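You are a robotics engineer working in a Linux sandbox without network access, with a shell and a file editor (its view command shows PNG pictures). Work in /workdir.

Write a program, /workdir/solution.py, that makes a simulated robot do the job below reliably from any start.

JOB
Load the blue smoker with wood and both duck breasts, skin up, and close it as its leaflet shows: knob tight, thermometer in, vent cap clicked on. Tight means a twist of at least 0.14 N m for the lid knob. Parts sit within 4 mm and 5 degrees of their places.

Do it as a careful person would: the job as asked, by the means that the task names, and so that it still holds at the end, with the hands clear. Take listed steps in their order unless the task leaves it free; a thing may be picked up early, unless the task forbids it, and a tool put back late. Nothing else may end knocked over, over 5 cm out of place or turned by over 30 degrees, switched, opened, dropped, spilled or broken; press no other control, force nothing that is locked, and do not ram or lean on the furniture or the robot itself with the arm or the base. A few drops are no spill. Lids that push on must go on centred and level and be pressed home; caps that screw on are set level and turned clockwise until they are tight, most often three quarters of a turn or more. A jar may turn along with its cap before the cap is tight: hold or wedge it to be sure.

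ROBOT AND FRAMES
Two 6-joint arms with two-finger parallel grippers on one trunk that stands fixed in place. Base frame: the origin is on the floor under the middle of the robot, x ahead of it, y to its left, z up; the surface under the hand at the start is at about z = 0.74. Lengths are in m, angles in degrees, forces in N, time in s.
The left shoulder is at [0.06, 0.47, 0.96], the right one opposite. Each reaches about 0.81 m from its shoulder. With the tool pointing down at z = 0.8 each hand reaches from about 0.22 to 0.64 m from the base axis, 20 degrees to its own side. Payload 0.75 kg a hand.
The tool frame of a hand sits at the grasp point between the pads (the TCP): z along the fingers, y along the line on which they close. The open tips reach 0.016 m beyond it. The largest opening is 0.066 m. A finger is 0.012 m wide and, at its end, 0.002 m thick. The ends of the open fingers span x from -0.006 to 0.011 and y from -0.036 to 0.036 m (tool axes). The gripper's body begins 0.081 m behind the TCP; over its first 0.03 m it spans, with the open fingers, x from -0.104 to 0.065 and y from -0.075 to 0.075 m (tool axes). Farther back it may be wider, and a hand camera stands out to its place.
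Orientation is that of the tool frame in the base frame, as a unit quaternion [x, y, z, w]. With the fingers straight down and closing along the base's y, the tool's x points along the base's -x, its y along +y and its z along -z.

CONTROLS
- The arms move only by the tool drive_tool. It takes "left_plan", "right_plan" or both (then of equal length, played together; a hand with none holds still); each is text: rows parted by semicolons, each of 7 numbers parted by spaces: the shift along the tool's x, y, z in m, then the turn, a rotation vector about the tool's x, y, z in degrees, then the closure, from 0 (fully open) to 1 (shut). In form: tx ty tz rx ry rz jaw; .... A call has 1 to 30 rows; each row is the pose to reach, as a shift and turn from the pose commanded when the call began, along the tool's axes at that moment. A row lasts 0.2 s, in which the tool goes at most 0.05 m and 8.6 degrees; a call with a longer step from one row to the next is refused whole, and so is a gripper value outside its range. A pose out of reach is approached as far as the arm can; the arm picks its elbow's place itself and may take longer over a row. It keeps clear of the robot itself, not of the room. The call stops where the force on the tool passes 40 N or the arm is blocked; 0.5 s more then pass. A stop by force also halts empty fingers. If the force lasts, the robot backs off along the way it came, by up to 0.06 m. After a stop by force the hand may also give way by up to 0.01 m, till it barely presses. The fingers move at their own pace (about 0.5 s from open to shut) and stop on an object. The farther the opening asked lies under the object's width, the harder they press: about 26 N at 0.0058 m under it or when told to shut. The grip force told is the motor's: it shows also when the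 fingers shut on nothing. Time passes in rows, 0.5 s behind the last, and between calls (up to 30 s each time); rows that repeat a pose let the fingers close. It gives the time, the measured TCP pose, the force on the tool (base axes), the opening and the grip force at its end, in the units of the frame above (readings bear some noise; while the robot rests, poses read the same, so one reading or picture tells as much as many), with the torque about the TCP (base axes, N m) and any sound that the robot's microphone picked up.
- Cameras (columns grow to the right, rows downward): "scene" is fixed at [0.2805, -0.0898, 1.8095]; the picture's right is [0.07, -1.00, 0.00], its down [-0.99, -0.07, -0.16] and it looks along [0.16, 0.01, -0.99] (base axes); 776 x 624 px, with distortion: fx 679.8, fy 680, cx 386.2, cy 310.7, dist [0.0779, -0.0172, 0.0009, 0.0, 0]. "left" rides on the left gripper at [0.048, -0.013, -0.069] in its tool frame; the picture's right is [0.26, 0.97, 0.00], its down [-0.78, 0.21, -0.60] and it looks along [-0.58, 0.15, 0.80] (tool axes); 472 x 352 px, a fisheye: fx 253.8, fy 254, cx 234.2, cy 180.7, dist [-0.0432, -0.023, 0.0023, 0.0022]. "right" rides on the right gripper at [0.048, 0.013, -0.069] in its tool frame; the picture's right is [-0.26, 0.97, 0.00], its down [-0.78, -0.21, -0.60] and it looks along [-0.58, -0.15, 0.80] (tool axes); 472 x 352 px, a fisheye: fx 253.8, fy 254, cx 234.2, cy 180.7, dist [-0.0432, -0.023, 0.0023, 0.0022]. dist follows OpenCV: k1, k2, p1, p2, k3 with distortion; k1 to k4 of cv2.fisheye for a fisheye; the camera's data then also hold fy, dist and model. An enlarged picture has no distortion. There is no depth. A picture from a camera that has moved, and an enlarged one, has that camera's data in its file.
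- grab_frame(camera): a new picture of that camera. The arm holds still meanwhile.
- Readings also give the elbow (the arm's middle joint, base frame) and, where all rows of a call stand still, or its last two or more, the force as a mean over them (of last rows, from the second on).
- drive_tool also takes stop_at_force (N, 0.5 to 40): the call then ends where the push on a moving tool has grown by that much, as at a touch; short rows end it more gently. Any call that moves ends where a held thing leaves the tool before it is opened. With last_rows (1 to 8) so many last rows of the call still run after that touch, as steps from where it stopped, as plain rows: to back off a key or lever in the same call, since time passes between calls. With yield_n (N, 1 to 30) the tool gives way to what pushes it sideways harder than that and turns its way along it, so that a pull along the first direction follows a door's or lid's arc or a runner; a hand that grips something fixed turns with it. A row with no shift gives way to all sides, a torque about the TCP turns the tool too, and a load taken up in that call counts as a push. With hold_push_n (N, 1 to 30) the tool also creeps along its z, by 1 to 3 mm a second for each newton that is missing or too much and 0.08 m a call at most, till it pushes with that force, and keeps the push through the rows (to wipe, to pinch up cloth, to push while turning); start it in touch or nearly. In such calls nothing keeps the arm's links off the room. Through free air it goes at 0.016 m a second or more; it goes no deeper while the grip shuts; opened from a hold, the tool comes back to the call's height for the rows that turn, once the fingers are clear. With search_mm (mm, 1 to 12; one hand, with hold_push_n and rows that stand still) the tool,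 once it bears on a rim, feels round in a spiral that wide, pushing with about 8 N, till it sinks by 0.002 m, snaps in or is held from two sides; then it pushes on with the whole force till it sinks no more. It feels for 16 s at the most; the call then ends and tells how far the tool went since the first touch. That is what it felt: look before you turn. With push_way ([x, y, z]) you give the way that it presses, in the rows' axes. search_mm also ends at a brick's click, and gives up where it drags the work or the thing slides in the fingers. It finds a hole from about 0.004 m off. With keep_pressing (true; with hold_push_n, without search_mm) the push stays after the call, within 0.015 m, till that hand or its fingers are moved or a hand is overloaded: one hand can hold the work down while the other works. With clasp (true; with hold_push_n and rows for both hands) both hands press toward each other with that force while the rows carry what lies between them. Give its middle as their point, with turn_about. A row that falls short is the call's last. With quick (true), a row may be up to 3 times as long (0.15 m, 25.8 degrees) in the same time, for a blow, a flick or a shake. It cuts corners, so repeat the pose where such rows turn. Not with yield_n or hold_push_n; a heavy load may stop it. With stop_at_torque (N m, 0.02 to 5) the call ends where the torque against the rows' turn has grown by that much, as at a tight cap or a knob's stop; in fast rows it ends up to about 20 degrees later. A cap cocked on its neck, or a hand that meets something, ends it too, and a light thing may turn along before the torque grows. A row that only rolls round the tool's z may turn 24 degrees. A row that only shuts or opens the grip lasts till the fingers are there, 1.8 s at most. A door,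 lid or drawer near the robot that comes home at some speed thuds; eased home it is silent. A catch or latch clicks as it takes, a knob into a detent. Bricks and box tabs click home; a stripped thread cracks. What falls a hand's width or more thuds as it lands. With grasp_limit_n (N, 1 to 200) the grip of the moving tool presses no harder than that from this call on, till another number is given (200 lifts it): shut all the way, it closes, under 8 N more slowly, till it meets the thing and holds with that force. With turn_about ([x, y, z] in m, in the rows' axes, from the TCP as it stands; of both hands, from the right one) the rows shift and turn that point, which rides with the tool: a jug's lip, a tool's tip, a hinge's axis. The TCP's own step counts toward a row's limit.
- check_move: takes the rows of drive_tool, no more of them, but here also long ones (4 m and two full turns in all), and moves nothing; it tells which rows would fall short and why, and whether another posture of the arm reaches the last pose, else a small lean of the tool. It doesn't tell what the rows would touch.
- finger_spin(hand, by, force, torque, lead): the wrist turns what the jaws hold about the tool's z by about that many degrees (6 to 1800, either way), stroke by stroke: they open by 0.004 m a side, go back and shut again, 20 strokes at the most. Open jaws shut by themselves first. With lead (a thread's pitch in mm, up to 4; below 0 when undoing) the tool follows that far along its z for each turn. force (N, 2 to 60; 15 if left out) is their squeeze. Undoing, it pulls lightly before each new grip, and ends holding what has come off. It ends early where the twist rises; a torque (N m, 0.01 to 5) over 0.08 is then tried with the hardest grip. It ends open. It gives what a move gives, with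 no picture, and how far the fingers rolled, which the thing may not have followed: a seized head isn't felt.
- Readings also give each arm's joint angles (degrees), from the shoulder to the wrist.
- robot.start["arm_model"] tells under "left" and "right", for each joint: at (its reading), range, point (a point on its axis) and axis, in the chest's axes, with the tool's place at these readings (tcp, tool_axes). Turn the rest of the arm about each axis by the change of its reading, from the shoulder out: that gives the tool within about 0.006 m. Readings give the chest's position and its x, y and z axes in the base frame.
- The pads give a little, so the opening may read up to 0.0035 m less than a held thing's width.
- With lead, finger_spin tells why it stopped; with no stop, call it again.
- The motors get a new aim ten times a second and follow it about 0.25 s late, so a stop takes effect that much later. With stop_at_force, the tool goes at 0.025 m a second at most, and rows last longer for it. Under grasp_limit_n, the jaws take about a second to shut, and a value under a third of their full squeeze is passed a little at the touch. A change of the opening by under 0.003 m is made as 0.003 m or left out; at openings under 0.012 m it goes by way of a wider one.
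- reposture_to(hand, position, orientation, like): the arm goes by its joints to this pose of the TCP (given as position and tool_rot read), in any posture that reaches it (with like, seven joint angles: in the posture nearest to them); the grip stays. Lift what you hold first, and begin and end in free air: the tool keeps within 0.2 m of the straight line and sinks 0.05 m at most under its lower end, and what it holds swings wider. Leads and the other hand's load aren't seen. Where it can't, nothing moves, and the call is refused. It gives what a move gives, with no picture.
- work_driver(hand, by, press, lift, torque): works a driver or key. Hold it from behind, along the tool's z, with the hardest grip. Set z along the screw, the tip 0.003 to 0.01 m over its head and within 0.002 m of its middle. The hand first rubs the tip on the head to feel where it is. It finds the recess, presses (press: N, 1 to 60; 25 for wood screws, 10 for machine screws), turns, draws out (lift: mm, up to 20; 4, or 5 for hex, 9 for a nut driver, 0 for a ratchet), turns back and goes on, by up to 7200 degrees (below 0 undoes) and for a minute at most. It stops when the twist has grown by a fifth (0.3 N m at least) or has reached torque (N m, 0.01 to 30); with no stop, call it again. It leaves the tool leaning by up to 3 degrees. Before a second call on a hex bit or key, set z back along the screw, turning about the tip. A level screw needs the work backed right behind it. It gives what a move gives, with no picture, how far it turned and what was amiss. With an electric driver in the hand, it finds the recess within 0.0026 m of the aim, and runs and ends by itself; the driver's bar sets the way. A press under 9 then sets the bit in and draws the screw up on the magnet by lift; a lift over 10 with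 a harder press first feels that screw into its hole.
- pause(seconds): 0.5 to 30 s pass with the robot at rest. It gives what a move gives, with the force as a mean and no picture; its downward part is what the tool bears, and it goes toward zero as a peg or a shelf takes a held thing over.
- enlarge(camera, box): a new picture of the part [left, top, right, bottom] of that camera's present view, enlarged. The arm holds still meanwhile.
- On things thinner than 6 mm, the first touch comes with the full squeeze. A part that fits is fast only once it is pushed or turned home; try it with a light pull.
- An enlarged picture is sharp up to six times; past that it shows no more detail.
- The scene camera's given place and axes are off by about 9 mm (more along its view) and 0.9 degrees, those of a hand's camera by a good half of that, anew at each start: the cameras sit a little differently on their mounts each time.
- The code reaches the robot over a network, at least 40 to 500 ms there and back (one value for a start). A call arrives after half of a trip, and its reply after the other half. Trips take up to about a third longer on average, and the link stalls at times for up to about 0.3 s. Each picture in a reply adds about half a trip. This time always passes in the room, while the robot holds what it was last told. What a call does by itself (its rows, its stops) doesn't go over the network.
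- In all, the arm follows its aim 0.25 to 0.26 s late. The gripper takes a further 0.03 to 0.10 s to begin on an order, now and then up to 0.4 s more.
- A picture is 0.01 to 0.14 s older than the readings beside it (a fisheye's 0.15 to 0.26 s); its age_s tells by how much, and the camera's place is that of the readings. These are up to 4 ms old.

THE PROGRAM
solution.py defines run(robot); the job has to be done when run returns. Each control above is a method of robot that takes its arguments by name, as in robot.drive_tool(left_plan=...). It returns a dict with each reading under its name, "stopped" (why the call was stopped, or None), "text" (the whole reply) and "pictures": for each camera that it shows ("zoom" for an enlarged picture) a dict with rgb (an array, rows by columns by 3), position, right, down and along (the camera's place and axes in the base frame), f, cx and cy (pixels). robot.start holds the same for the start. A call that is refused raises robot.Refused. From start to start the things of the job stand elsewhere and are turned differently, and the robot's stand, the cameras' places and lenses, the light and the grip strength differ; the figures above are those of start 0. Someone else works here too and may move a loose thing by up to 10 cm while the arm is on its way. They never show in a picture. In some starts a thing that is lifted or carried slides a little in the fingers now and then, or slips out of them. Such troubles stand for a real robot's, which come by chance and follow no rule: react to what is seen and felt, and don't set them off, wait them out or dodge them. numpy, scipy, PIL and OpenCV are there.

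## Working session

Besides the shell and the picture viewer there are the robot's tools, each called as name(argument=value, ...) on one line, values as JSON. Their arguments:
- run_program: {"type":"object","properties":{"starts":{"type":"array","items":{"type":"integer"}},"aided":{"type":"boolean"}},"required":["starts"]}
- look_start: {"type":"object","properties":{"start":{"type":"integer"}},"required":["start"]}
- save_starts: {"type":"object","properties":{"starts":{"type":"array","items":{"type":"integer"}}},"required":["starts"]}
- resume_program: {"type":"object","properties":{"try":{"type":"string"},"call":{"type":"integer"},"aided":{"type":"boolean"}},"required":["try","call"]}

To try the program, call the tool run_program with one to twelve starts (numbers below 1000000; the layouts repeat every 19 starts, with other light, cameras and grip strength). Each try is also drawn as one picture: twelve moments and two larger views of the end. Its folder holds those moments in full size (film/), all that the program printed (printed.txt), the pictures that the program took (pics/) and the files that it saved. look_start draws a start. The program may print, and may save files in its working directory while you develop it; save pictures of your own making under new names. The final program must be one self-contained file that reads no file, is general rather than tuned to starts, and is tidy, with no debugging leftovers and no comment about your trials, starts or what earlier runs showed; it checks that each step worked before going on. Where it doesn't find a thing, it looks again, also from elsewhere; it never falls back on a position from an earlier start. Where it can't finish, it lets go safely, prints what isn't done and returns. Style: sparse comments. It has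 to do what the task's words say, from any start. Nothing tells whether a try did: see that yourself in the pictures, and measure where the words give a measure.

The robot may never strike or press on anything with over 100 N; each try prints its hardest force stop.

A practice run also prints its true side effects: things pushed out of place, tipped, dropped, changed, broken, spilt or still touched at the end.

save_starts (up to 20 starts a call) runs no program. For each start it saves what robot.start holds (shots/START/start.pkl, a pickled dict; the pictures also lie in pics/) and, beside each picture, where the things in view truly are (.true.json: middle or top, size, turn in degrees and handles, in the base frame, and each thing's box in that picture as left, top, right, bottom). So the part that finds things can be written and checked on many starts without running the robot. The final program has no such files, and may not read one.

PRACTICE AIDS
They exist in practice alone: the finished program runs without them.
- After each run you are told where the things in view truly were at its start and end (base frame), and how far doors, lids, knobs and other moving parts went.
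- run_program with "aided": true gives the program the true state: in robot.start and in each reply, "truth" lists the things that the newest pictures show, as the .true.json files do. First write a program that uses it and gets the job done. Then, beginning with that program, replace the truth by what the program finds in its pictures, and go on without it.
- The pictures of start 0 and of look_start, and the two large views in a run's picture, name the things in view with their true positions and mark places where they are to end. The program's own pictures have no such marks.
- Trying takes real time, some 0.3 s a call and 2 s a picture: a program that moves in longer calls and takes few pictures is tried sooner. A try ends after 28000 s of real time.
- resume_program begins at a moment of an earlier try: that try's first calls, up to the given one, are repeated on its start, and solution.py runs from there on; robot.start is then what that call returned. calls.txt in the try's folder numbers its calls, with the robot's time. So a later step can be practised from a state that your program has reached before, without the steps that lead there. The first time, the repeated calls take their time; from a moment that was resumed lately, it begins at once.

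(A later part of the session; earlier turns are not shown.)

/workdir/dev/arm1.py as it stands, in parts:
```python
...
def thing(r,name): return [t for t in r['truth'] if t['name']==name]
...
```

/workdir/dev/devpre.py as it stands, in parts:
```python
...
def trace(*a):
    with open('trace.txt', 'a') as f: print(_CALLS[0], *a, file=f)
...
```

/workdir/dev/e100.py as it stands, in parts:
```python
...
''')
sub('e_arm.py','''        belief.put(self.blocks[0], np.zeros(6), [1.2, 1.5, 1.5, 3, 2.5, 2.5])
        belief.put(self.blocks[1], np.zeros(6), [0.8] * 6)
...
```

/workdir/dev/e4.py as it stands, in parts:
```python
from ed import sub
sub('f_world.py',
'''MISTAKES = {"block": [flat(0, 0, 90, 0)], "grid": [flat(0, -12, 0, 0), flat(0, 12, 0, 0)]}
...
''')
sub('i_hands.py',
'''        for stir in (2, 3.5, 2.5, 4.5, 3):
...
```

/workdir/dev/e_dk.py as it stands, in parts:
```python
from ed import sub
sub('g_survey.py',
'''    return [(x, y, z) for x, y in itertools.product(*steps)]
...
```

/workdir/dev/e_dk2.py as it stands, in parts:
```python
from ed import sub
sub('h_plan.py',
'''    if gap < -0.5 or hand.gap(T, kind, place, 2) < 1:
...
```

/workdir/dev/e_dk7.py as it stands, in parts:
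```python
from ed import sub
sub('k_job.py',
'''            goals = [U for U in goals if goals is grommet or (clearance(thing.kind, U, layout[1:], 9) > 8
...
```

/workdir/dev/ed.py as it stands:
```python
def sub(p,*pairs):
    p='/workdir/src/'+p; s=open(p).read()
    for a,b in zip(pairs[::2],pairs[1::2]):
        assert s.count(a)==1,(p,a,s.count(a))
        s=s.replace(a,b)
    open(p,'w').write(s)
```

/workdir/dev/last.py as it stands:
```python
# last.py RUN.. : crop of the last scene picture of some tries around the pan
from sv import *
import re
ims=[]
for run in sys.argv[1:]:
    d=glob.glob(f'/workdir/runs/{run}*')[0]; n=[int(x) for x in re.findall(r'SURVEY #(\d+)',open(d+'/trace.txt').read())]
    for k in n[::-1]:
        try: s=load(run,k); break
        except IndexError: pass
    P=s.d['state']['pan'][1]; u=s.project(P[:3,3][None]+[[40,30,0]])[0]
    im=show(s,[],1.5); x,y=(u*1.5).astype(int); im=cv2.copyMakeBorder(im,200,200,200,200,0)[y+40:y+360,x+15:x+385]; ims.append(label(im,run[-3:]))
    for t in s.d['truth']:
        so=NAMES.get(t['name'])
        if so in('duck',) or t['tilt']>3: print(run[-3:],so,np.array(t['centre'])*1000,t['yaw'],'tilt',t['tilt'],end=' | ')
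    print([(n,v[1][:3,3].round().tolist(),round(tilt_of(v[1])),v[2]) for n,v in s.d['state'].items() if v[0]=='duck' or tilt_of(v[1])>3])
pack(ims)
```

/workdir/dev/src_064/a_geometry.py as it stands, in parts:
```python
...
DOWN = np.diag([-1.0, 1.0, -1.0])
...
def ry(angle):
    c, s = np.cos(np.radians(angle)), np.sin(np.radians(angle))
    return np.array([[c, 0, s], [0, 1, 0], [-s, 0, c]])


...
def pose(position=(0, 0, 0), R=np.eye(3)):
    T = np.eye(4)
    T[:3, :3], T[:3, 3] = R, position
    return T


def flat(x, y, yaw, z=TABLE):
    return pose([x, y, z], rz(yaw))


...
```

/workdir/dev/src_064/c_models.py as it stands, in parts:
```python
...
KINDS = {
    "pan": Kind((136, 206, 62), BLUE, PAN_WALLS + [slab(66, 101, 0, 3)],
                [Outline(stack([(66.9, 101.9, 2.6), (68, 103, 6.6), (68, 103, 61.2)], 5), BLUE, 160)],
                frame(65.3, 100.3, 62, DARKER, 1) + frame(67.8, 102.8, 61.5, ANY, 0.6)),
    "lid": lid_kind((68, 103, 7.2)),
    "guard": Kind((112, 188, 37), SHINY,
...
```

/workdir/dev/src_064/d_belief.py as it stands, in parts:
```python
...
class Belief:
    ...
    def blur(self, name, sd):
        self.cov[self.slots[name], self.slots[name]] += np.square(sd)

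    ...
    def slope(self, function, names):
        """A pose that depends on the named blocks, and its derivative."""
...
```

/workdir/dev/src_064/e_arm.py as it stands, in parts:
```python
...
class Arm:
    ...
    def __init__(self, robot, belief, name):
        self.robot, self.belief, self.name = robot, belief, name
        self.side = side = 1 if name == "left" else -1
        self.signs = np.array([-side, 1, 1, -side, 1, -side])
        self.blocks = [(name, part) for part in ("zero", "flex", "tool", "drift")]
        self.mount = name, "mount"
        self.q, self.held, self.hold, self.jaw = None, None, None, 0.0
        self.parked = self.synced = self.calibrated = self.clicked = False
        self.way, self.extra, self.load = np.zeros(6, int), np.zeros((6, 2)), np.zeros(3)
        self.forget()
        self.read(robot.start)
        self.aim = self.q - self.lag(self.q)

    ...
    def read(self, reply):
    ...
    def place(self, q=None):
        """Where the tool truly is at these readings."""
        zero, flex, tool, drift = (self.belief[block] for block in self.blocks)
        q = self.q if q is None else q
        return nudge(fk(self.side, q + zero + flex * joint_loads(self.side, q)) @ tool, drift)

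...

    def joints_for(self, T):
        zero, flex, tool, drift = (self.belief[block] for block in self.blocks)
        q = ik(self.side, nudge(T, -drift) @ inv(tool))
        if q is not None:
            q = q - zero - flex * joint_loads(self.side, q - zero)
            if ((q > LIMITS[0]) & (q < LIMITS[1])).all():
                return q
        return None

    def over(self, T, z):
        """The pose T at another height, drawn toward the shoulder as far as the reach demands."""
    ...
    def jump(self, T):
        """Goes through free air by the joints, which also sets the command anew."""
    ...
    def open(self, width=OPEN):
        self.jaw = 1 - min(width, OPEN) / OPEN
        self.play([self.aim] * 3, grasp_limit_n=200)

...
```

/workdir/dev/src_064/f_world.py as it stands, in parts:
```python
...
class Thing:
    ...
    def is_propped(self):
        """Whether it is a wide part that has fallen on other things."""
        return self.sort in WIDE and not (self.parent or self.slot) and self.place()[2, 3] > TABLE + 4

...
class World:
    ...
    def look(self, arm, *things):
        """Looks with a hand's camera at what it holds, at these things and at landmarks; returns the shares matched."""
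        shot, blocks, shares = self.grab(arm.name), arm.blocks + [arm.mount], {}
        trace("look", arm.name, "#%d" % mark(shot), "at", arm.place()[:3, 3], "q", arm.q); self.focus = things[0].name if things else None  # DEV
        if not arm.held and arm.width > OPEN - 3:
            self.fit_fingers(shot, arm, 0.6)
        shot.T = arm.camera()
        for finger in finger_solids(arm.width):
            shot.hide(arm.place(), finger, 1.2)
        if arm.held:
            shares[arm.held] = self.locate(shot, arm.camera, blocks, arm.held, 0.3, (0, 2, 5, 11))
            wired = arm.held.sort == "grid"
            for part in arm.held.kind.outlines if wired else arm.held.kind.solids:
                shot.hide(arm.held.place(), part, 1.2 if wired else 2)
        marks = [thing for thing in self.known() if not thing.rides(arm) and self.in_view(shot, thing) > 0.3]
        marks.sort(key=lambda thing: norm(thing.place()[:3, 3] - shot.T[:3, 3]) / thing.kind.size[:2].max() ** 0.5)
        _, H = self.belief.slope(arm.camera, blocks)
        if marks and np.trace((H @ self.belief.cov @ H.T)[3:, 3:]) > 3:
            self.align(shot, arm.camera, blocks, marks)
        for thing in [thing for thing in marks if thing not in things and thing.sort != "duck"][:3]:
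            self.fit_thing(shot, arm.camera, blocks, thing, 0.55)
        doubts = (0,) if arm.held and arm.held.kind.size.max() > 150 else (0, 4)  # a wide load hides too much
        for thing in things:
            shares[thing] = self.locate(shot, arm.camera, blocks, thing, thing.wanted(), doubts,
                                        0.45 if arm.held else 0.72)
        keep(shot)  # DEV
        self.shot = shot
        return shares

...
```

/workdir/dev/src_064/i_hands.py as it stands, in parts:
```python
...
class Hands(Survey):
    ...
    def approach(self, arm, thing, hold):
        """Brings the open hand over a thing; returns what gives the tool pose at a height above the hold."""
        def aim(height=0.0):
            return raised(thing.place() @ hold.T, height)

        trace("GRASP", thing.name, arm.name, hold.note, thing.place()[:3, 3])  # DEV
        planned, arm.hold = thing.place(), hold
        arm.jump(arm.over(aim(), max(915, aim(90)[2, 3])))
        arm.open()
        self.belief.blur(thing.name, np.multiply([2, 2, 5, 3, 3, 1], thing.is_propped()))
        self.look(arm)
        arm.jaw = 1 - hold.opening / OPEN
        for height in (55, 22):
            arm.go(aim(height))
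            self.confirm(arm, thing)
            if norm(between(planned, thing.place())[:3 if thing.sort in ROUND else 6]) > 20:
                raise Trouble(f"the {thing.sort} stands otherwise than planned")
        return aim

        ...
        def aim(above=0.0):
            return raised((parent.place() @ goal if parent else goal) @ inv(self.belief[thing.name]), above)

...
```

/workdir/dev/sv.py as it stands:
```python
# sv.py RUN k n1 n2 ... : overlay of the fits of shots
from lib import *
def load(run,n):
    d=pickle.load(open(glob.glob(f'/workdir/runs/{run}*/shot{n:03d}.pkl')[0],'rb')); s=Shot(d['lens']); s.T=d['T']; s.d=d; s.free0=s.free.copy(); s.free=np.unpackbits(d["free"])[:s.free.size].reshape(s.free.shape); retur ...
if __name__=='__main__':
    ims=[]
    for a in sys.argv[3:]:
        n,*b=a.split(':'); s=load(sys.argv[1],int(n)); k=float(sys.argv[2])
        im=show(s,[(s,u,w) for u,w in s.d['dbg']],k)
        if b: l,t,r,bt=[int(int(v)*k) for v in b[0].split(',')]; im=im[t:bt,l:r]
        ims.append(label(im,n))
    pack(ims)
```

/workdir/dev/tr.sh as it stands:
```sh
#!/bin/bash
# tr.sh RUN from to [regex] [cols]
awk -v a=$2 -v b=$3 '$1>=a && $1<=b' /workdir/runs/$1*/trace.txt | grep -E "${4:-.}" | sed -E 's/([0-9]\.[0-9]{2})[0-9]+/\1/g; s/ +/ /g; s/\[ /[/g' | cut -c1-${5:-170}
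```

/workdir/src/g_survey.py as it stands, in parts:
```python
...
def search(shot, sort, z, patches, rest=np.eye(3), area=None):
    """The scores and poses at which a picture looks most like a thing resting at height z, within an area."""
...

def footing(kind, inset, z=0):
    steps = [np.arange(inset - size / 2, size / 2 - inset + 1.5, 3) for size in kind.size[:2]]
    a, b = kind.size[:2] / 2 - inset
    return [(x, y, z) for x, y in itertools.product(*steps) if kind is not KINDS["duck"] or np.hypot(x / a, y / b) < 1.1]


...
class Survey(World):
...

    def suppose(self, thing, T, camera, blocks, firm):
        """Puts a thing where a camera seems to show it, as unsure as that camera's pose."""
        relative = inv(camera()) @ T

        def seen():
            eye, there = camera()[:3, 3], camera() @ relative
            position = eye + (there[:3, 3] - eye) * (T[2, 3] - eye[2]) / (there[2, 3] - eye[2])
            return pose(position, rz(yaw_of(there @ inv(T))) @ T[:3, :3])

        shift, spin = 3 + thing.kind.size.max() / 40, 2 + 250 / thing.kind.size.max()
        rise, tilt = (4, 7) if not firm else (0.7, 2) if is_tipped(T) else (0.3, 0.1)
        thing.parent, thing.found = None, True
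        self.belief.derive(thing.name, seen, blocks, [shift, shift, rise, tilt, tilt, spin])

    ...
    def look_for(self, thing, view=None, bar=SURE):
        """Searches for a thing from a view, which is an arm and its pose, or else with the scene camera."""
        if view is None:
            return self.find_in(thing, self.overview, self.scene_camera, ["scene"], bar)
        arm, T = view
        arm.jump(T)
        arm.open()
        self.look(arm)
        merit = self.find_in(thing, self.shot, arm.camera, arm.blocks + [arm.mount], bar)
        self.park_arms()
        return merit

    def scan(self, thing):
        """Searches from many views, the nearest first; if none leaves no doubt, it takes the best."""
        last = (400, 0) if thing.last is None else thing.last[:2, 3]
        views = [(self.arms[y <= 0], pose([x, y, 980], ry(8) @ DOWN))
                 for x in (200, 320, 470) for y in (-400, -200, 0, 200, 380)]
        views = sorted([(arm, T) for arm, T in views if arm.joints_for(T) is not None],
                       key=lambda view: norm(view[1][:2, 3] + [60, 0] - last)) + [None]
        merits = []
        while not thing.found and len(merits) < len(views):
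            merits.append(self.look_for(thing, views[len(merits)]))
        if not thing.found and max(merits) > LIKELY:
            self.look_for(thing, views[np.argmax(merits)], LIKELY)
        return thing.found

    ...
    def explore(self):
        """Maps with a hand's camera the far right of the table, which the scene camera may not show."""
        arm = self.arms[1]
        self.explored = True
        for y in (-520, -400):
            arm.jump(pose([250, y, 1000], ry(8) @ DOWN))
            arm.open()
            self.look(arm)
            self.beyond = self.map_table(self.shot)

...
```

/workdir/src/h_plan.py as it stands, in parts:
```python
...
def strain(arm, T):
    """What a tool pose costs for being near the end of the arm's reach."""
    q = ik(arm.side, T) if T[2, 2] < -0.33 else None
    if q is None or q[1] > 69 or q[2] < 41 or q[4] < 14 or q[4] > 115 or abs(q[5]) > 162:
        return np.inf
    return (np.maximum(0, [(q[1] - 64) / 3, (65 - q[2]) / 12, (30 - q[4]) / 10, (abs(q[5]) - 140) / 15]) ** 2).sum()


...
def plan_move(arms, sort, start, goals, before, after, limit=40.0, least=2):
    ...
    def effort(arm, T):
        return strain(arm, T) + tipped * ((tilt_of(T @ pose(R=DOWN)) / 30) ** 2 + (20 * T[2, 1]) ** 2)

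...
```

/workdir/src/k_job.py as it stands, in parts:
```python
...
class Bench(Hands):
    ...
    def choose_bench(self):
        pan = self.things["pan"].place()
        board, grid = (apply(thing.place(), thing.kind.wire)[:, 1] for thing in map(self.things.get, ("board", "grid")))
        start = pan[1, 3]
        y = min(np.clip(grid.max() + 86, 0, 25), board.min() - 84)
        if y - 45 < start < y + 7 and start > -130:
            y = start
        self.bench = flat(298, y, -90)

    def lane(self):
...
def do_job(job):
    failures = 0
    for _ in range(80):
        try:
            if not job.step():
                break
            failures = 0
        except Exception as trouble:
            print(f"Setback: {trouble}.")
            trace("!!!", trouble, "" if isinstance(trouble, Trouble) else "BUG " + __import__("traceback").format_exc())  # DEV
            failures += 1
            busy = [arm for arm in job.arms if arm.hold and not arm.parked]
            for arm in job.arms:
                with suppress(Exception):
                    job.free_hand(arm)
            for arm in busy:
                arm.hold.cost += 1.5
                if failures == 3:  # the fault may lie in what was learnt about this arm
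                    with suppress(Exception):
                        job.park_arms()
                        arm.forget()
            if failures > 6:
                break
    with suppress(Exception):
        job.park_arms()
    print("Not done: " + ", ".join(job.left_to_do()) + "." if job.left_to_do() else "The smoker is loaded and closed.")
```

```bash
cd /workdir/dev; python3 fin.py 066 | cut -c1-200; grep -hE "GRASP|FIND block|   as|!!!|MERIT|AUDIT block|fit block|look|SURVEY" ../runs/066_start258/trace.txt | awk '$1>=20' | sed -E 's/([0-9]\.[0-9]{2})[0-9]+/\1/g; s/ +/ /g; s/array//g' | cut -c1-150 | sed -n '30,130p'
```

```text
066_start247 bl 0.2/0 bl 1.4/0 bl 1.0/1 gu 2.0/0 gr 2.3/0 du 0.6/0 du 1.2/0 kn 0.0/0 ca 1.1/0 th 0.6/0 stand 34/20 tw [0.37]
066_start248 bl 2.2/1 bl 2.0/0 bl 0.2/0 gu 1.4/1 gr 1.5/0 du 0.7/1 du 1.9/0 kn 0.0/0 ca 0.5/0 th 1.2/1 stand 31/10 tw [0.49]
066_start249 bl 2.0/1 bl 1.0/1 bl 1.0/1 gu 1.0/0 gr 1.1/0 du 1.0/0 du 0.7/0 kn 0.0/0 ca 0.5/0 th 1.0/1 stand 16/20 tw [0.31]
066_start250 bl 2.2/1 bl 1.0/0 bl 1.0/0 gu 1.0/0 gr 1.5/0 du 1.9/0 du 1.0/0 kn 0.0/0 ca 0.5/0 th 0.8/1 stand 37/-15 tw [0.34]
066_start251 bl 2.0/0 bl 1.0/1 bl 2.0/0 gu 1.0/0 gr 1.5/0 du 1.8/0 du 1.8/0 kn 0.0/0 ca 0.5/0 th 1.2/1 stand 39/5 tw [0.31]
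066_start252 bl 0.2/1 bl 1.0/1 bl 1.4/2 gu 1.0/0 gr 1.1/0 du 1.0/0 du 1.7/0 kn 0.0/0 ca 1.3/0 th 0.7/1 stand 21/8 tw [0.31]
066_start253 bl 1.0/1 bl 1.0/0 bl 2.2/1 gu 1.4/0 gr 2.1/0 du 1.3/1 du 1.2/1 kn 0.0/0 ca 1.1/0 th 0.6/0 stand 33/-20 tw [0.56]
066_start254 bl 1.4/1 bl 0.2/0 bl 1.4/0 gu 1.4/0 gr 1.5/0 du 1.4/0 du 1.0/0 kn 0.0/0 ca 0.5/0 th 0.8/1 stand 43/-1 tw [0.34]
066_start255 bl 2.2/0 bl 1.0/1 bl 1.4/0 gu 0.2/0 gr 1.5/0 du 1.2/0 du 1.2/0 kn 0.0/0 ca 1.1/0 th 1.2/1 stand 30/-7 tw [0.3]
066_start256 bl 0.2/1 bl 1.0/1 bl 1.0/1 gu 2.0/0 gr 2.1/0 du 1.9/0 du 0.7/0 kn 0.0/0 ca 0.5/0 th 0.7/0 stand 16/-2 tw [0.3]
066_start257 bl 1.4/1 bl 1.0/2 bl 1.0/1 gu 1.0/0 gr 1.1/0 du 2.3/1 du 1.9/1 kn 0.0/0 ca 0.9/0 th 0.7/1 stand 52/-18 tw [0.3]
066_start258  stand 241/-2 tw []
28 as 0 [408. 98. 747.9] None True 0.7 -> [407.2 97. 747.9] 0
29 as 0 [414. 132. 747.9] None True 0.0 -> [414. 132. 747.9] 0
29 MERIT duck 2 0.59 0.33
29 GRASP stand right (0, 5, 8) [423.8 -37.3 740. ]
32 look right #19 at [425.1 -40.4 914.6] q [ 48.5 43.7 50.6 3.4 81.7 139.6]
34 look right #20 at [423.1 -40.2 827.2] q [ 48.2 48.3 58.8 5.7 67.6 142. ]
36 look right #21 at [424. -40.7 797. ] q [ 48.1 50.3 61. 6. 63. 141.3]
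40 look right #22 at [423.4 -40.6 774.8] q [ 48.1 52.8 60.6 6.2 61.5 141. ]
43 look right #23 at [424. -39.9 796.1] q [ 48.1 50.7 60.2 6. 63.8 141.3]
43 fit block 3 ok 0.91 66 [-0.3 0.1 0.2 0.1 0.2 0.1] sd [1.5 1. 1.5 0.7 0.7 1.1]
43 fit block 2 ok 0.8 60 [ 0.1 -0.3 0.3 0.1 0.2 -0.3] sd [1.7 0.6 1.4 0.7 0.7 1.1]
43 fit block 1 ok 0.87 67 [-0. -0.7 -0.5 -0.1 0.1 -0.1] sd [1.1 2.4 1.4 0.7 0.7 1.1]
45 look right #24 at [ 259.8 -219. 796.4] q [ 48.7 13.7 129.8 9.3 31.4 135.9]
45 fit block 1 ok 0.89 47 [-0.8 0.8 -0.3 0. 0.1 0.2] sd [3.7 3.9 3. 0.8 0.8 1.1]
54 look right #25 at [ 259.9 -219.4 823.5] q [ 48.8 9.3 128.9 7.7 36.6 138.1]
54 fit block 1 ok 0.9 52 [0.2 0.5 0.1 0.1 0. 0.1] sd [1.2 1.3 1.7 0.7 0.7 0.9]
57 SURVEY #26
57 fit block 1 BAD 0.75 56 [ 0.2 -0.1 -0.4 -0. 0.1 0. ] sd [0.8 2.8 9.8 0.6 0.6 0.9]
57 fit block 2 BAD 0.98 72 [ 0.2 0.1 0.3 -0.1 0.1 -0.1] sd [0.4 0.6 9.8 0.6 0.6 1. ]
57 fit block 3 BAD 0.97 72 [ 0.3 -0. -1.1 0. 0.1 -0.1] sd [0.5 0.4 9.8 0.6 0.6 1. ]
57 GRASP block 2 right (-3, 0, 8) [275.7 -3.1 739.9]
60 look right #27 at [275.4 -0.7 914.3] q [ 64.9 34.7 66.4 2.1 76.8 -106.1]
60 fit block 2 ok 0.78 58 [-0.3 0.4 0.4 0. -0. -0.2] sd [0.8 1.3 2.5 0.7 0.8 1. ]
62 look right #28 at [273.8 -1.9 815. ] q [ 64.7 41.8 73.5 2.5 63.3 -105.8]
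62 fit block 3 ok 0.92 70 [-0.8 0.3 0.3 0.1 -0.1 -0.2] sd [1.2 1.3 1.7 0.7 0.8 1. ]
62 fit block 2 ok 0.93 70 [-1.3 -1.3 1.1 0.3 -0.3 -0.1] sd [0.8 0.8 1.6 0.7 0.7 1. ]
62 fit block 2 ok 0.53 37 [ 0.2 0.2 -0.2 -0.1 0.1 -0.1] sd [0.8 0.8 1.6 0.7 0.7 1. ]
64 look right #29 at [273. -2.6 781.2] q [ 64.9 44.6 75.2 2.6 58.7 -105.7]
64 fit block 3 ok 0.84 64 [ 0.2 0.2 -0.2 0.1 0.1 -0.1] sd [0.7 0.9 1.3 0.7 0.7 0.9]
64 fit block 2 BAD 0.09 0 [-0.1 0. 0. -0. -0. -0. ] sd [0.8 0.7 1.2 0.7 0.7 1. ]
64 fit block 2 BAD 0.1 0 [ 0.1 -0. 0. 0. 0. 0. ] sd [0.8 0.7 1.2 0.7 0.7 1. ]
64 fit block 2 BAD 0.08 0 [-0.1 -2.6 0.2 -0. 0. 0.1] sd [4.6 4.5 2.3 0.9 0.9 4.1]
64 fit block 2 BAD 0.09 0 [-2. 2.4 0. -0. -0. -0.1] sd [4.6 4.5 2.3 0.9 0.9 4.1]
64 !!! the block is not where it was 
67 SURVEY #30
67 fit block 1 BAD 0.75 56 [ 0.2 -0.1 -0.4 -0. 0.1 0. ] sd [0.8 2.8 9.8 0.6 0.6 0.9]
68 fit block 3 BAD 0.97 72 [ 0.2 -0.1 -1. 0. 0.1 -0. ] sd [0.5 0.4 9.8 0.6 0.6 0.8]
68 FIND block 2 area [(0.65, ([228., -36.]), 0), (0.56, ([228. , -31.5]), 90), (0.54, ([228. , -48.5]), 90), (0.34, ([228. , -13.5]), 90), (0.31, ([24
69 fit block 2 ok 0.91 67 [-1.2 -0.5 -1.1 0.3 0.1 -1.6] sd [3.8 3.9 9.8 0.6 0.6 9.8]
69 fit block 2 ok 0.53 45 [ 0.9 1.1 -0.5 0.1 0.2 -2.5] sd [3.8 3.9 9.8 0.6 0.6 9.8]
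69 as 0 [228. -36. 739.9] None True 0.91 -> [226.9 -36.5 739.9] 0
70 fit block 2 ok 0.75 55 [-0. 8.7 1. -1.4 -0.2 -5.1] sd [3.8 3.9 9.7 2.1 2.1 9.8]
70 fit block 2 ok 0.61 43 [-1.9 8.8 0.7 -1.7 0. -5. ] sd [3.8 3.9 9.7 2.1 2.1 9.8]
70 as 90 [228. -31.6 754. ] None True 0.75 -> [227.9 -23. 754. ] 89
71 fit block 2 ok 0.65 46 [-0.8 9.2 6.2 -1.9 -2.7 -4.7] sd [3.8 3.9 9.7 2.1 2.1 9.8]
71 fit block 2 ok 0.67 48 [-0.1 8.1 1.4 -4.1 0.3 -4.7] sd [3.8 3.9 9.7 2.1 2.1 9.8]
71 as 90 [228. -48.5 756. ] None True 0.65 -> [226.9 -39.9 756. ] 92
72 fit block 2 ok 0.76 55 [-0. -9.3 1.2 -1.4 -0.1 -5.1] sd [3.8 3.9 9.7 2.1 2.1 9.8]
72 fit block 2 ok 0.66 47 [-2. -9.1 1.1 -1.6 0.2 -4.9] sd [3.8 3.9 9.7 2.1 2.1 9.8]
72 as 90 [228. -13.6 754. ] None True 0.76 -> [227.9 -22.9 754. ] 89
73 fit block 2 BAD 0.24 14 [-1. 1.7 0.1 -0.1 -0.1 -5.4] sd [3.8 3.9 9.7 2.1 2.1 9.8]
73 fit block 2 BAD 0.25 14 [-1.3 -0.3 0.2 0. -0.2 -5.4] sd [3.8 3.9 9.7 2.1 2.1 9.8]
73 as 90 [243.5 -38. 756. ] None True 0.0 -> [243.5 -38. 756. ] 90
74 fit block 2 BAD 0.25 15 [-0.5 0.7 -0.2 -0. -0. -2.8] sd [3.8 3.9 9.8 0.6 0.6 9.8]
74 fit block 2 BAD 0.23 14 [ 1.2 -1.2 0.2 -0. 0. -2.3] sd [3.8 3.9 9.8 0.6 0.6 9.8]
74 as 0 [256. -38. 739.9] None True 0.0 -> [256. -38. 739.9] 0
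75 fit block 2 BAD 0.22 13 [-1. 3.2 0.2 0. -0.1 4.4] sd [3.8 3.9 9.7 2.1 2.1 9.8]
75 fit block 2 BAD 0.23 14 [-1.1 1. 0.2 -0.1 -0.1 4.5] sd [3.8 3.9 9.7 2.1 2.1 9.8]
75 as 90 [243.7 -36.5 754. ] None True 0.0 -> [243.7 -36.5 754. ] 90
76 fit block 2 ok 0.42 28 [ -2.5 -0.1 0.2 -5.3 0.2 -13. ] sd [3.8 3.9 9.7 2.1 2.1 9.8]
76 fit block 2 ok 0.43 29 [ 1. -0.3 0.2 -5.4 0.2 -12.9] sd [3.8 3.9 9.7 2.1 2.1 9.8]
76 as 90 [226.5 -49.7 754. ] None True 0.42 -> [224.1 -49.8 754. ] 85
77 fit block 2 ok 0.65 46 [ -4.7 -14. 4.6 -2.6 -2.3 25.1] sd [3.8 3.9 9.7 2.1 2.1 9.8]
77 fit block 2 ok 0.65 47 [ -3.8 -14.3 1.4 -1.3 0.5 25.1] sd [3.8 3.9 9.7 2.1 2.1 9.8]
77 as 90 [231.8 -25.3 756. ] None True 0.65 -> [226.9 -39.6 756.1] 92
77 AUDIT block 2 vs world err [-4.1 -2.5 0.4] yaw -0.6 tilt est 0.0 true 0 
77 MERIT block 2 0.63 0.33
77 GRASP block 2 left (-3, 5, 8) [226.9 -36.5 739.9]
80 look left #41 at [226.1 -36.2 915.2] q [-70.2 41.2 55. -4.5 86.1 115. ]
82 look left #42 at [226.7 -36.2 814.8] q [-70.1 47. 63.9 -4.7 71.3 116.1]
82 fit block 2 BAD 0.24 9 [-34.2 16.7 0.2 3.5 4.8 0.6] sd [17.9 17.7 17.7 3.4 3. 3.2]
82 fit block 2 BAD 0.25 10 [-33.4 18.6 -2.2 3.8 4.8 0.7] sd [17.9 17.7 17.7 3.4 3. 3.2]
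82 fit block 2 BAD 0.26 11 [-35.3 14.3 -1.6 2.9 4.7 3.5] sd [18.5 18.3 17.8 3.5 3.1 5.2]
82 fit block 2 BAD 0.37 13 [-34.7 19.4 -3.8 3.8 4.8 4.9] sd [18.5 18.3 17.8 3.5 3.1 5.2]
82 !!! the block is not where it was 
85 SURVEY #43
85 fit block 1 BAD 0.75 56 [ 0.2 -0.1 -0.4 -0. 0.1 0. ] sd [0.8 2.8 9.8 0.6 0.6 0.9]
85 fit block 2 BAD 0.98 72 [ 0.4 -0. 0.1 -0.1 0.1 -0. ] sd [0.7 1. 9.8 0.6 0.6 1.1]
85 fit block 3 BAD 0.97 72 [ 0.2 -0.1 -1.2 0. 0.1 -0. ] sd [0.5 0.4 9.8 0.6 0.6 0.8]
85 GRASP block 2 left (-3, 10, 8) [226.9 -36.5 739.9]
88 look left #44 at [227.3 -36.3 914.9] q [-68.4 43.3 51.6 -8.9 89.7 116.9]
90 look left #45 at [228. -35.8 813.7] q [-68.3 49.1 60.7 -9.2 75.1 119.2]
90 fit block 2 BAD 0.23 7 [-35.7 17.8 2.3 3.8 5. 0.4] sd [18. 17.5 17.7 3.4 3.1 3.2]
90 fit block 2 BAD 0.26 8 [-32.8 15.7 3.7 3.4 4.4 0.1] sd [18. 17.5 17.7 3.4 3.1 3.2]
90 fit block 2 BAD 0.38 13 [-33.5 18.7 5.9 3.6 4.5 3.4] sd [18.6 18.1 17.8 3.5 3.1 5.2]
90 fit block 2 BAD 0.34 12 [-32. 15.4 4.7 3.1 4.2 3.9] sd [18.6 18.1 17.8 3.5 3.1 5.2]
90 !!! the block is not where it was 
97 SURVEY #46
97 fit block 1 BAD 0.75 56 [ 0.2 -0.1 -0.4 -0. 0.1 0. ] sd [0.8 2.8 9.8 0.6 0.6 0.9]
97 fit block 2 BAD 0.98 72 [ 0.5 -0.1 -0.1 -0.1 0.1 -0. ] sd [0.8 1. 9.8 0.6 0.6 1.2]
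97 fit block 3 BAD 0.97 72 [ 0.2 -0.1 -1.1 0. 0.1 -0. ] sd [0.5 0.4 9.8 0.6 0.6 0.8]
97 GRASP block 2 left (-3, 15, 8) [226.9 -36.5 739.9]
100 look left #47 at [229.1 -36.5 915. ] q [-66.6 46. 47.4 -13.3 93.8 118.1]
100 fit block 2 BAD 0.21 10 [-33.6 15.8 0.3 2.6 4.2 -0.2] sd [22.5 21.2 18. 3.5 3.2 3.1]
102 look left #48 at [229.1 -36.2 815.4] q [-66.6 51. 57.2 -13.4 79.1 121.4]
102 fit block 2 BAD 0.23 16 [-20.1 14.8 14.1 2.8 3.3 0.6] sd [18.1 17.4 17.7 3.4 3.1 3.2]
102 fit block 2 BAD 0.26 10 [-33.2 16.9 6.2 3.7 4.9 0.4] sd [18.1 17.4 17.7 3.4 3.1 3.2]
102 fit block 2 ok 0.31 21 [-18.8 14.5 15.5 2.3 2.7 2.6] sd [18.7 17.9 17.8 3.5 3.2 5.2]
102 fit block 2 ok 0.39 21 [-20. 12. 25.9 2. 2.9 5.2] sd [18.7 17.9 17.8 3.5 3.2 5.2]
102 !!! the block stands otherwise than planned 
105 SURVEY #49
```

View /workdir/runs/066_start258/film.png

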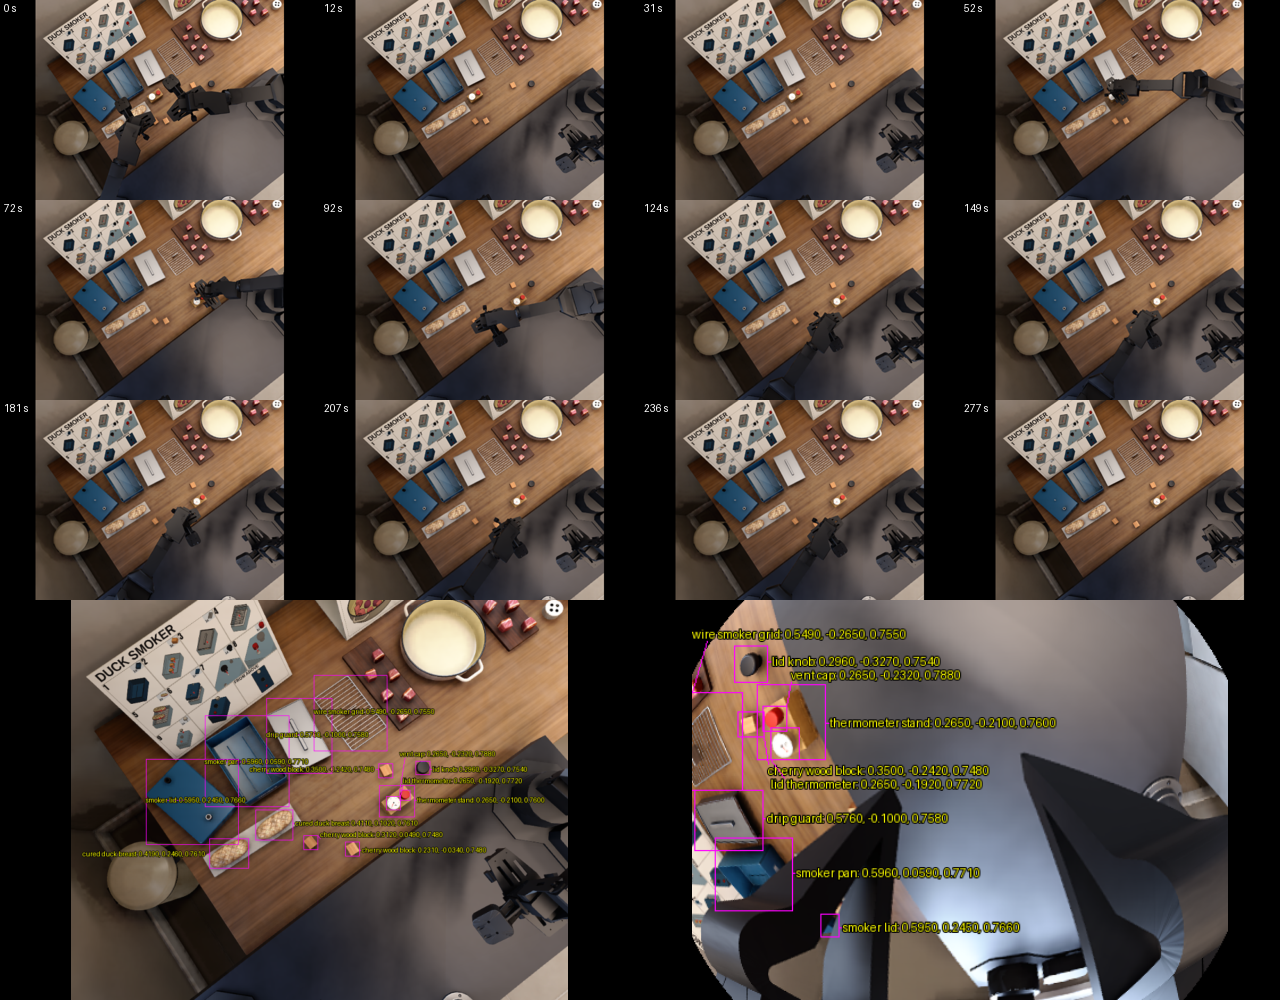

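```bash
cd /workdir/dev; for d in ../runs/0[4-6]*; do n=${d##*start}; if [ $((n%19)) -eq 10 ]; then echo $(basename $d); fi; done > l10.txt; python3 fin.py $(cat l10.txt) 2>/dev/null | sed -E 's/ bl.*(stand)/ \1/'; cat fin.py | head -20; grep -hE "GRASP (stand|pan)|AUDIT stand|!!!" ../runs/066_start257/trace.txt | sed -E 's/([0-9]\.[0-9])[0-9]+/\1/g; s/ +/ /g' | cut -c1-110
```

```text
# fin.py RUNPREFIX.. : true final places of the parts in aided runs
import re,glob,sys,pickle,numpy as np
from lib import NAMES,wrap,SLOTS
num=lambda s:[float(x) for x in re.findall(r'-?\d+\.?\d*',s)]
for d in sorted(sum((glob.glob(f'/workdir/runs/{p}*') for p in sys.argv[1:]),[])):
    last={};L=open(d+'/trace.txt').read().split('\n')
    for a,b in zip(L,L[1:]):
        if 'INSPECT' in a and 'true rel' in b:
            n=re.match(r'\d+ INSPECT ([a-z]+( \d\b(?!\.))?)',a).group(1); v=num(b.split('true rel')[1]); last[n]=v+[num(b.split(' true ')[1])[0]]
    o=[]
    for n,v in last.items():
        s=n.split()[0]; sl=min([k for k in SLOTS if k[0]==s],key=lambda k:abs(k[2]-v[1]))
        o.append('%s %.1f/%d%s'%(s[:2],np.linalg.norm([v[0],v[1]-sl[2],v[2]-sl[3]+(4 if s=='knob' else 1.5*(s=='cap'))]),0 if s in('knob','cap') else abs(wrap(v[3],180)),'/t%d'%v[4] if v[4] else ''))
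    st=[]
    for f in sorted(glob.glob(d+'/shot*.pkl')):
        if len(st)>0 and f<sorted(glob.glob(d+'/shot*.pkl'))[-25]: continue
        t=[t for t in pickle.load(open(f,'rb'))['truth'] if t['name']=='thermometer stand']
        if t: st.append(t[0])
    s='stand %.0f/%.0f'%(1000*np.linalg.norm(np.subtract(st[0]['centre'],st[-1]['centre'])),wrap(st[0]['yaw']-st[-1]['yaw'])) if len(st)>1 else ''
    print(d.split('/')[-1],' '.join(o),s,'tw',[num(l)[-1] for l in L if ' twist ' in l][-1:])
22 GRASP stand left (0, 0, 8) [380.4 47.9 740. ]
32 AUDIT stand vs world err [-7.9 1.8 -0.1] yaw -0.0 tilt est 0.0 true 0 
39 AUDIT stand vs world err [-8.1 0.7 -1.1] yaw -0.6 tilt est 0.4 true 0 
48 AUDIT stand vs world err [-7.8 2. -0.1] yaw 0.1 tilt est 0.0 true 0 
114 GRASP pan left (90, 35, 8) [585. 186.3 740.1]
135 GRASP pan left (0, 25, 7) [577.1 17.7 740. ]
159 GRASP pan left (180, 15, 7) [343.8 20.7 739.9]
751 GRASP stand left (0, 10, 8) [260.7 159. 739.7]
764 AUDIT stand vs world err [-8.7 0.1 -0.3] yaw -0.1 tilt est 0.2 true 0 
776 AUDIT stand vs world err [-6. 1.1 1.2] yaw 0.4 tilt est 0.1 true 1 
785 AUDIT stand vs world err [-6.7 2.4 -0. ] yaw 0.1 tilt est 0.0 true 0 
789 GRASP stand left (-91, 18, 0) [477.3 47.4 740. ]
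```

```bash
cd /workdir/dev; cat > t_first.py <<'E'
import glob,re
bad=0;n=0
for f in sorted(glob.glob('/workdir/runs/06*/trace.txt')+glob.glob('/workdir/runs/059*/trace.txt')):
    L=open(f).read().split('\n')
    for arm in ('left','right'):
        idx=[i for i,l in enumerate(L) if re.search(r'look %s #'%arm,l)]
        if not idx: continue
        i=idx[0]; seq=[]
        for l in L[i+1:i+8]:
            m=re.search(r'fit (\S+( \d)?) (ok|BAD) (\S+) (\d+) .*sd \[ *(\S+)',l)
            if not m: break
            if m.group(1)!=arm: seq.append((m.group(1),m.group(3),m.group(4),m.group(6)))
        n+=1
        if not seq or seq[0][1]=='BAD' or float(seq[0][2])<0.45: bad+=1; print(f.split('/')[3],arm,seq[:4])
print(bad,n)
E
python3 t_first.py | cut -c1-220
```

```text
066_start258 left [('stand', 'BAD', '0.1', '25.3'), ('stand', 'BAD', '0.18', '25.3'), ('thermometer', 'BAD', '0.16', '24.7')]
1 169
```

```bash
cd /workdir/dev; cat l10.txt | tr '\n' ' '; for r in $(cat l10.txt); do python3 fin.py $r 2>/dev/null | sed -E 's/ bl.*(stand)/ \1/'; tail -1 ../runs/$r/printed.txt; done; ./tr.sh 066_start257 789 804 "play|AUDIT|fit stand|miss" 140; python3 last.py 066_start257 063_start219 059_start181
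```

```text
043_start124 047_start143 050_start143 051_start143 052_start143 053_start143 059_start181 060_start181 062_start200 063_start219 065_start238 066_start257 The smoker is loaded and closed.
047_start143 bl 2.2/1 bl 1.0/1 bl 2.2/0 gu 1.0/0 gr 2.3/0 du 1.9/1 du 1.5/0 kn 0.0/0 ca 0.5/0 th 0.7/1  tw [0.33]
Not done: put the stand back.
050_start143 th 0.7/0  tw []
Not done: put the stand back.
051_start143 th 0.7/0  tw []
The smoker is loaded and closed.
052_start143 th 0.7/0  tw []
Not done: put the stand back.
053_start143 th 0.7/0  tw []
Not done: put the stand back.
059_start181 stand 159/-14 tw []
Not done: put in the guard, put in the grid, put in the duck, put in the duck, put in the lid, put in the knob, put in the cap, put in the thermometer, tighten the knob, click the cap on, put the stand back.
060_start181 stand 199/-3 tw [0.51]
The smoker is loaded and closed.
062_start200 stand 47/-18 tw [0.32]
The smoker is loaded and closed.
063_start219 stand 47/-18 tw [0.32]
The smoker is loaded and closed.
065_start238 stand 172/-14 tw []
Ducks are in.
066_start257 stand 52/-18 tw [0.3]
Not done: put the stand back.
789 AUDIT thermometer vs lid err [-0.1 0.3 0.1] yaw 0.5 tilt est 0.3 true 0 true rel [-0.4 83. 13.5] yaw -1.0
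790 jump left [515.3 53.6 915. ] q [-41.5 45.9 48.4 -4.6 65.4 138.2] miss [0.1 0. -0.1 -0.1 0.1 0.1] 
791 play left 3 dev [-0.1 0.6 0.5 -0.1 0.3 -0.1] F [-8.6 7. 1.1] w 66.1 {'grasp_limit_n': 200} 
792 fit stand ok 0.87 79 [-0.2 0.1 -0.5 0. 0.2 0.1] sd [1.2 1.3 1.3 0.4 0.4 0.6]
793 play left 9 dev [-0. 0.6 -0.5 0. 0.6 0.1] F [0.3 -1.4 4.9] w 40.0 {} 
793 miss [0.7 -0.1 -0.2 0. 0. -0.3] q [0.1 0.2 -0.4 -0.1 0.2 0.4] way [0 0 0 1 1 0]
794 fit stand ok 0.94 69 [0.1 0.2 0. 0. 0.2 0.1] sd [1. 1. 1.1 0.4 0.4 0.6]
795 play left 5 dev [0. 0.2 0.3 0.1 0. 0.1] F [-0.9 1.1 5.8] w 40.0 {} 
795 miss [-1.3 0.1 0. -0. -0.1 -0.1] q [-0.1 -0.3 0.6 0. -0.4 0.1] way [1 0 0 1 1 0]
796 fit stand ok 0.96 54 [-0.2 0.1 0.1 0. 0. 0.1] sd [0.8 0.8 1. 0.4 0.4 0.7]
797 play left 8 dev [-0. 0.3 0.8 0.1 0.5 0.2] F [-19.3 14.5 4.8] w 40.0 {} 
797 miss [0.2 1.1 -0.1 0.1 0.1 -0.3] q [0.1 -0. 0. -0.1 0.2 0.5] way [0 0 1 1 1 0]
798 play left 28 dev [0.5 2.9 -0.7 0.5 0.4 -0. ] F [19.1 -15.5 -6.2] w 39.8 {} 
798 miss [6.6 0.3 4.1 -0.3 -0.7 0.5] q [0.4 -0. -0.7 0.4 0. -0.3] way [1 1 0 1 1 1]
799 play left 15 dev [0.1 3. 0.7 -0.1 -0.1 0.2] F [-1.5 1.5 -8.9] w 40.0 {} 
799 miss [-3. -2.8 -0.8 0.1 0.1 -0.4] q [-0.4 0.1 -0.1 0. 0.1 -0. ] way [1 1 1 0 0 1]
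800 fit stand ok 0.6 51 [-0.2 -9. 0.5 -0.1 0. 5.2] sd [3.2 3.2 1.1 0.4 0.4 5. ]
800 fit stand ok 0.71 60 [0.1 -8.4 2. -0.1 0.2 5.5] sd [5.6 5.6 2.3 0.6 0.6 6.4]
801 play left 6 dev [0.1 3. 1. -0.2 -0.5 0.4] F [-0.8 0.7 -8.9] w 40.0 {} 
801 miss [-0. -0.1 -1.4 -0. -0.1 -0.2] q [-0. 0.1 0.2 -0. -0.3 0.2] way [1 1 1 0 0 1]
802 jump left [20. 200. 1030.] q [-98.7 -15.5 112.1 -0.2 81. -8.5] miss [0.1 0.6 -0.3 0.1 0.1 -0. ] 
803 fit stand BAD 0.96 58 [-0.2 -1.6 -0.2 0.1 0. -0.1] sd [2.3 2.2 3.9 0.3 0.3 0.9]
804 AUDIT thermometer vs lid err [-0.1 0.3 0.2] yaw 0.5 tilt est 0.3 true 0 true rel [-0.4 83. 13.5] yaw -1.0
[('duck 1', [345.0, 20.0, 789.0], 0, 'pan'), ('duck 2', [252.0, 20.0, 789.0], 0, 'pan')]
[('duck 1', [342.0, 16.0, 789.0], 0, 'pan'), ('duck 2', [248.0, 18.0, 790.0], 0, 'pan')]
181 guard [279. -91. 787.] -101.0 tilt 35 | 181 duck [438. 340. 761.] -93.0 tilt 0 | 181 duck [435. 196. 761.] -89.0 tilt 0 | 181 None [ 449. -274.  762.] 99.0 tilt 90 | [('guard', [274.0, 23.0, 746.0], 5, None), ('duck 1', [429.0, 198.0, 748.0], 0, None), ('duck 2', [431.0, 342.0, 748.0], 0, None)]
```

View /workdir/runs/066_start257/film.png

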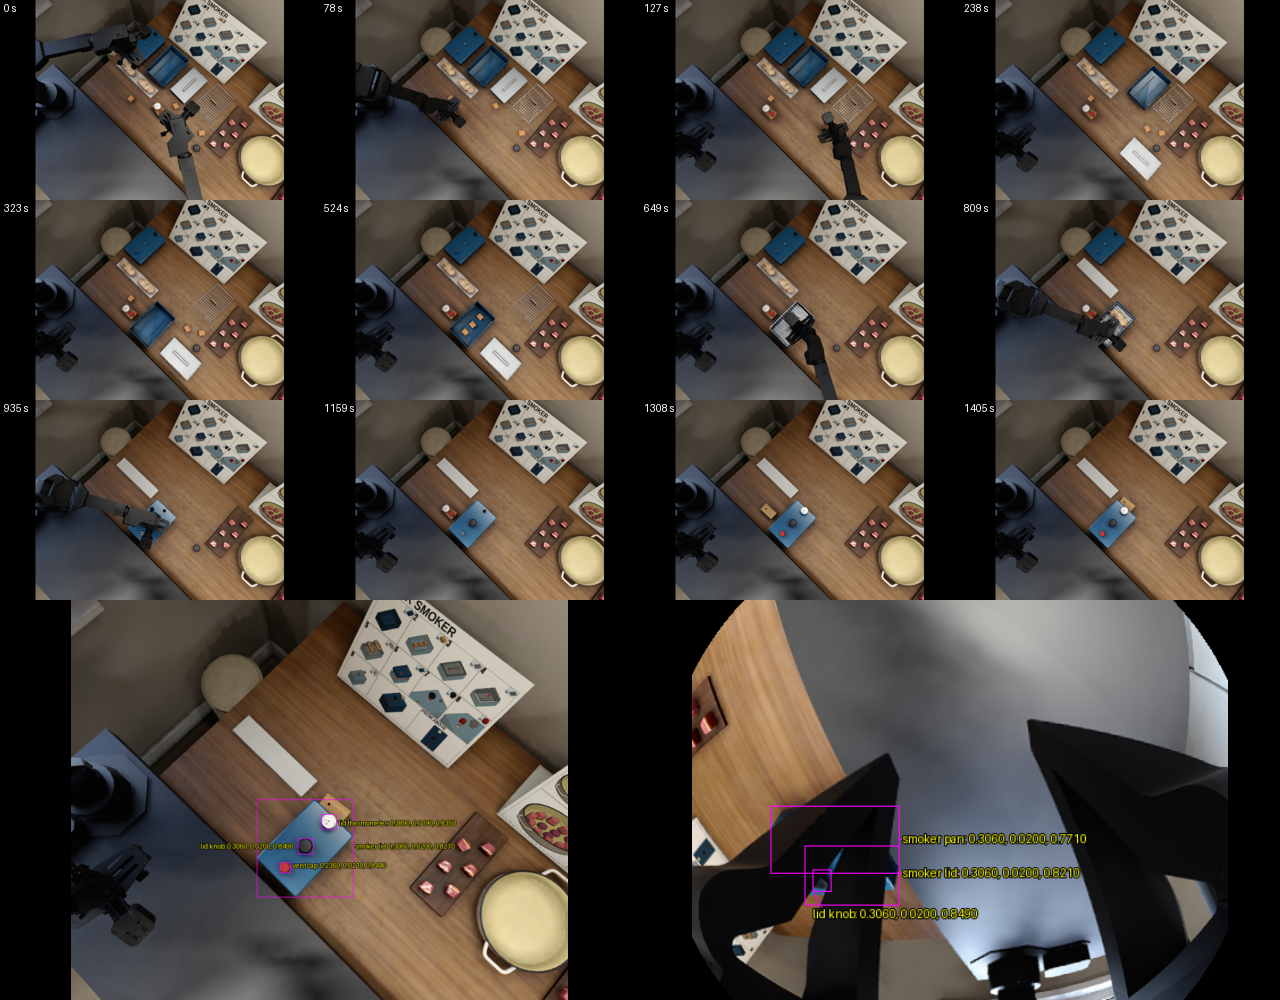

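```bash
cd /workdir/dev; cat > e_or.py <<'E'
from ed import sub
sub('g_survey.py',
'''    steps = [np.arange(inset - size / 2, size / 2 - inset + 1.5, 3) for size in kind.size[:2]]
    a, b = kind.size[:2] / 2 - inset
    return [(x, y, z) for x, y in itertools.product(*steps) if kind is not KINDS["duck"] or np.hypot(x / a, y / b) < 1.1]
''','''    (a, b), reach = kind.size[:2] / 2 - inset, 1.1 if kind is KINDS["duck"] else 2  # a breast has no corners
    return [(x, y, z) for x in np.arange(-a, a + 1.5, 3) for y in np.arange(-b, b + 1.5, 3)
            if np.hypot(x / a, y / b) < reach]
''')
sub('e_arm.py',
'''    def joints_for(self, T):
''','''    def doubt(self):
        """The variance of the direction in which the camera looks."""
        _, H = self.belief.slope(self.camera, self.blocks + [self.mount])
        return np.trace((H @ self.belief.cov @ H.T)[3:, 3:])

    def joints_for(self, T):
''',
'''        self.q, self.held, self.hold, self.jaw = None, None, None, 0.0
''','''        self.q, self.held, self.hold, self.jaw, self.blame = None, None, None, 0.0, 0
''')
sub('f_world.py',
'''        _, H = self.belief.slope(arm.camera, blocks)
        if marks and np.trace((H @ self.belief.cov @ H.T)[3:, 3:]) > 3:
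''','''        if marks and arm.doubt() > 3:
''')
sub('i_hands.py',
'''        arm.jump(arm.over(aim(), max(915, aim(90)[2, 3])))
        arm.open()
        self.belief.blur(thing.name, np.multiply([2, 2, 5, 3, 3, 1], thing.is_propped()))
        self.look(arm)
''','''        above = arm.over(aim(), max(915, aim(90)[2, 3]))
        self.belief.blur(thing.name, np.multiply([2, 2, 5, 3, 3, 1], thing.is_propped()))
        for view in (above, lookout(320, 100 * arm.side), above):
            self.look_from(arm, view)
            trace("DOUBT", arm.name, round(arm.doubt(), 1))  # DEV
            if view is above and arm.doubt() < 15:  # else it needs a view with more landmarks
                break
''')
sub('g_survey.py',
'''        arm, T = view
        arm.jump(T)
        arm.open()
        self.look(arm)
        merit =''','''        arm, T = view
        self.look_from(arm, T)
        merit =''',
'''            arm.jump(pose([250, y, 1000], ry(8) @ DOWN))
            arm.open()
            self.look(arm)
''','''            self.look_from(arm, lookout(250, y, 1000))
''',
'''        views = [(self.arms[y <= 0], pose([x, y, 980], ry(8) @ DOWN))
                 for x in (200, 320, 470) for y in (-400, -200, 0, 200, 380)]
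''','''        views = [(self.arms[y <= 0], lookout(x, y)) for x in (200, 320, 470) for y in (-400, -200, 0, 200, 380)]
''',
'''    def suppose(self, thing, T, camera, blocks, firm):
''','''    def look_from(self, arm, view):
        arm.jump(view)
        arm.open()
        self.look(arm)

    def suppose(self, thing, T, camera, blocks, firm):
''',
'''def footing(kind, inset, z=0):
''','''def lookout(x, y, z=980):
    return pose([x, y, z], ry(8) @ DOWN)


def footing(kind, inset, z=0):
''')
sub('h_plan.py',
'''        return strain(arm, T) + tipped * (''','''        return strain(arm, T) + arm.blame + tipped * (''')
sub('k_job.py',
'''        self.bench = flat(298, y, -90)
''','''        x = (self.things["stand"].place() if self.home is None else self.home)[0, 3] - 86  # leaves room for the stand
        self.bench = flat(x if 286 < x < 298 else 298, y, -90)
''',
'''            failures = 0
        except Exception as trouble:''','''            failures = job.arms[0].blame = job.arms[1].blame = 0
        except Exception as trouble:''',
'''                arm.hold.cost += 1.5
''','''                arm.hold.cost, arm.blame = arm.hold.cost + 1.5, failures - 1
''')
E
python3 e_or.py; awk 'length>120 && !/# DEV$/' ../src/*.py; python3 - <<'E'
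from lib import *
print(len(footing(KINDS['guard'],1.5)),len(footing(KINDS['duck'],7)),len(footing(KINDS['block'],8)),len(footing(KINDS['stand'],8)))
E
./build.sh main_a.py
```

```text
2331 368 30 220
2556 solution.py
```

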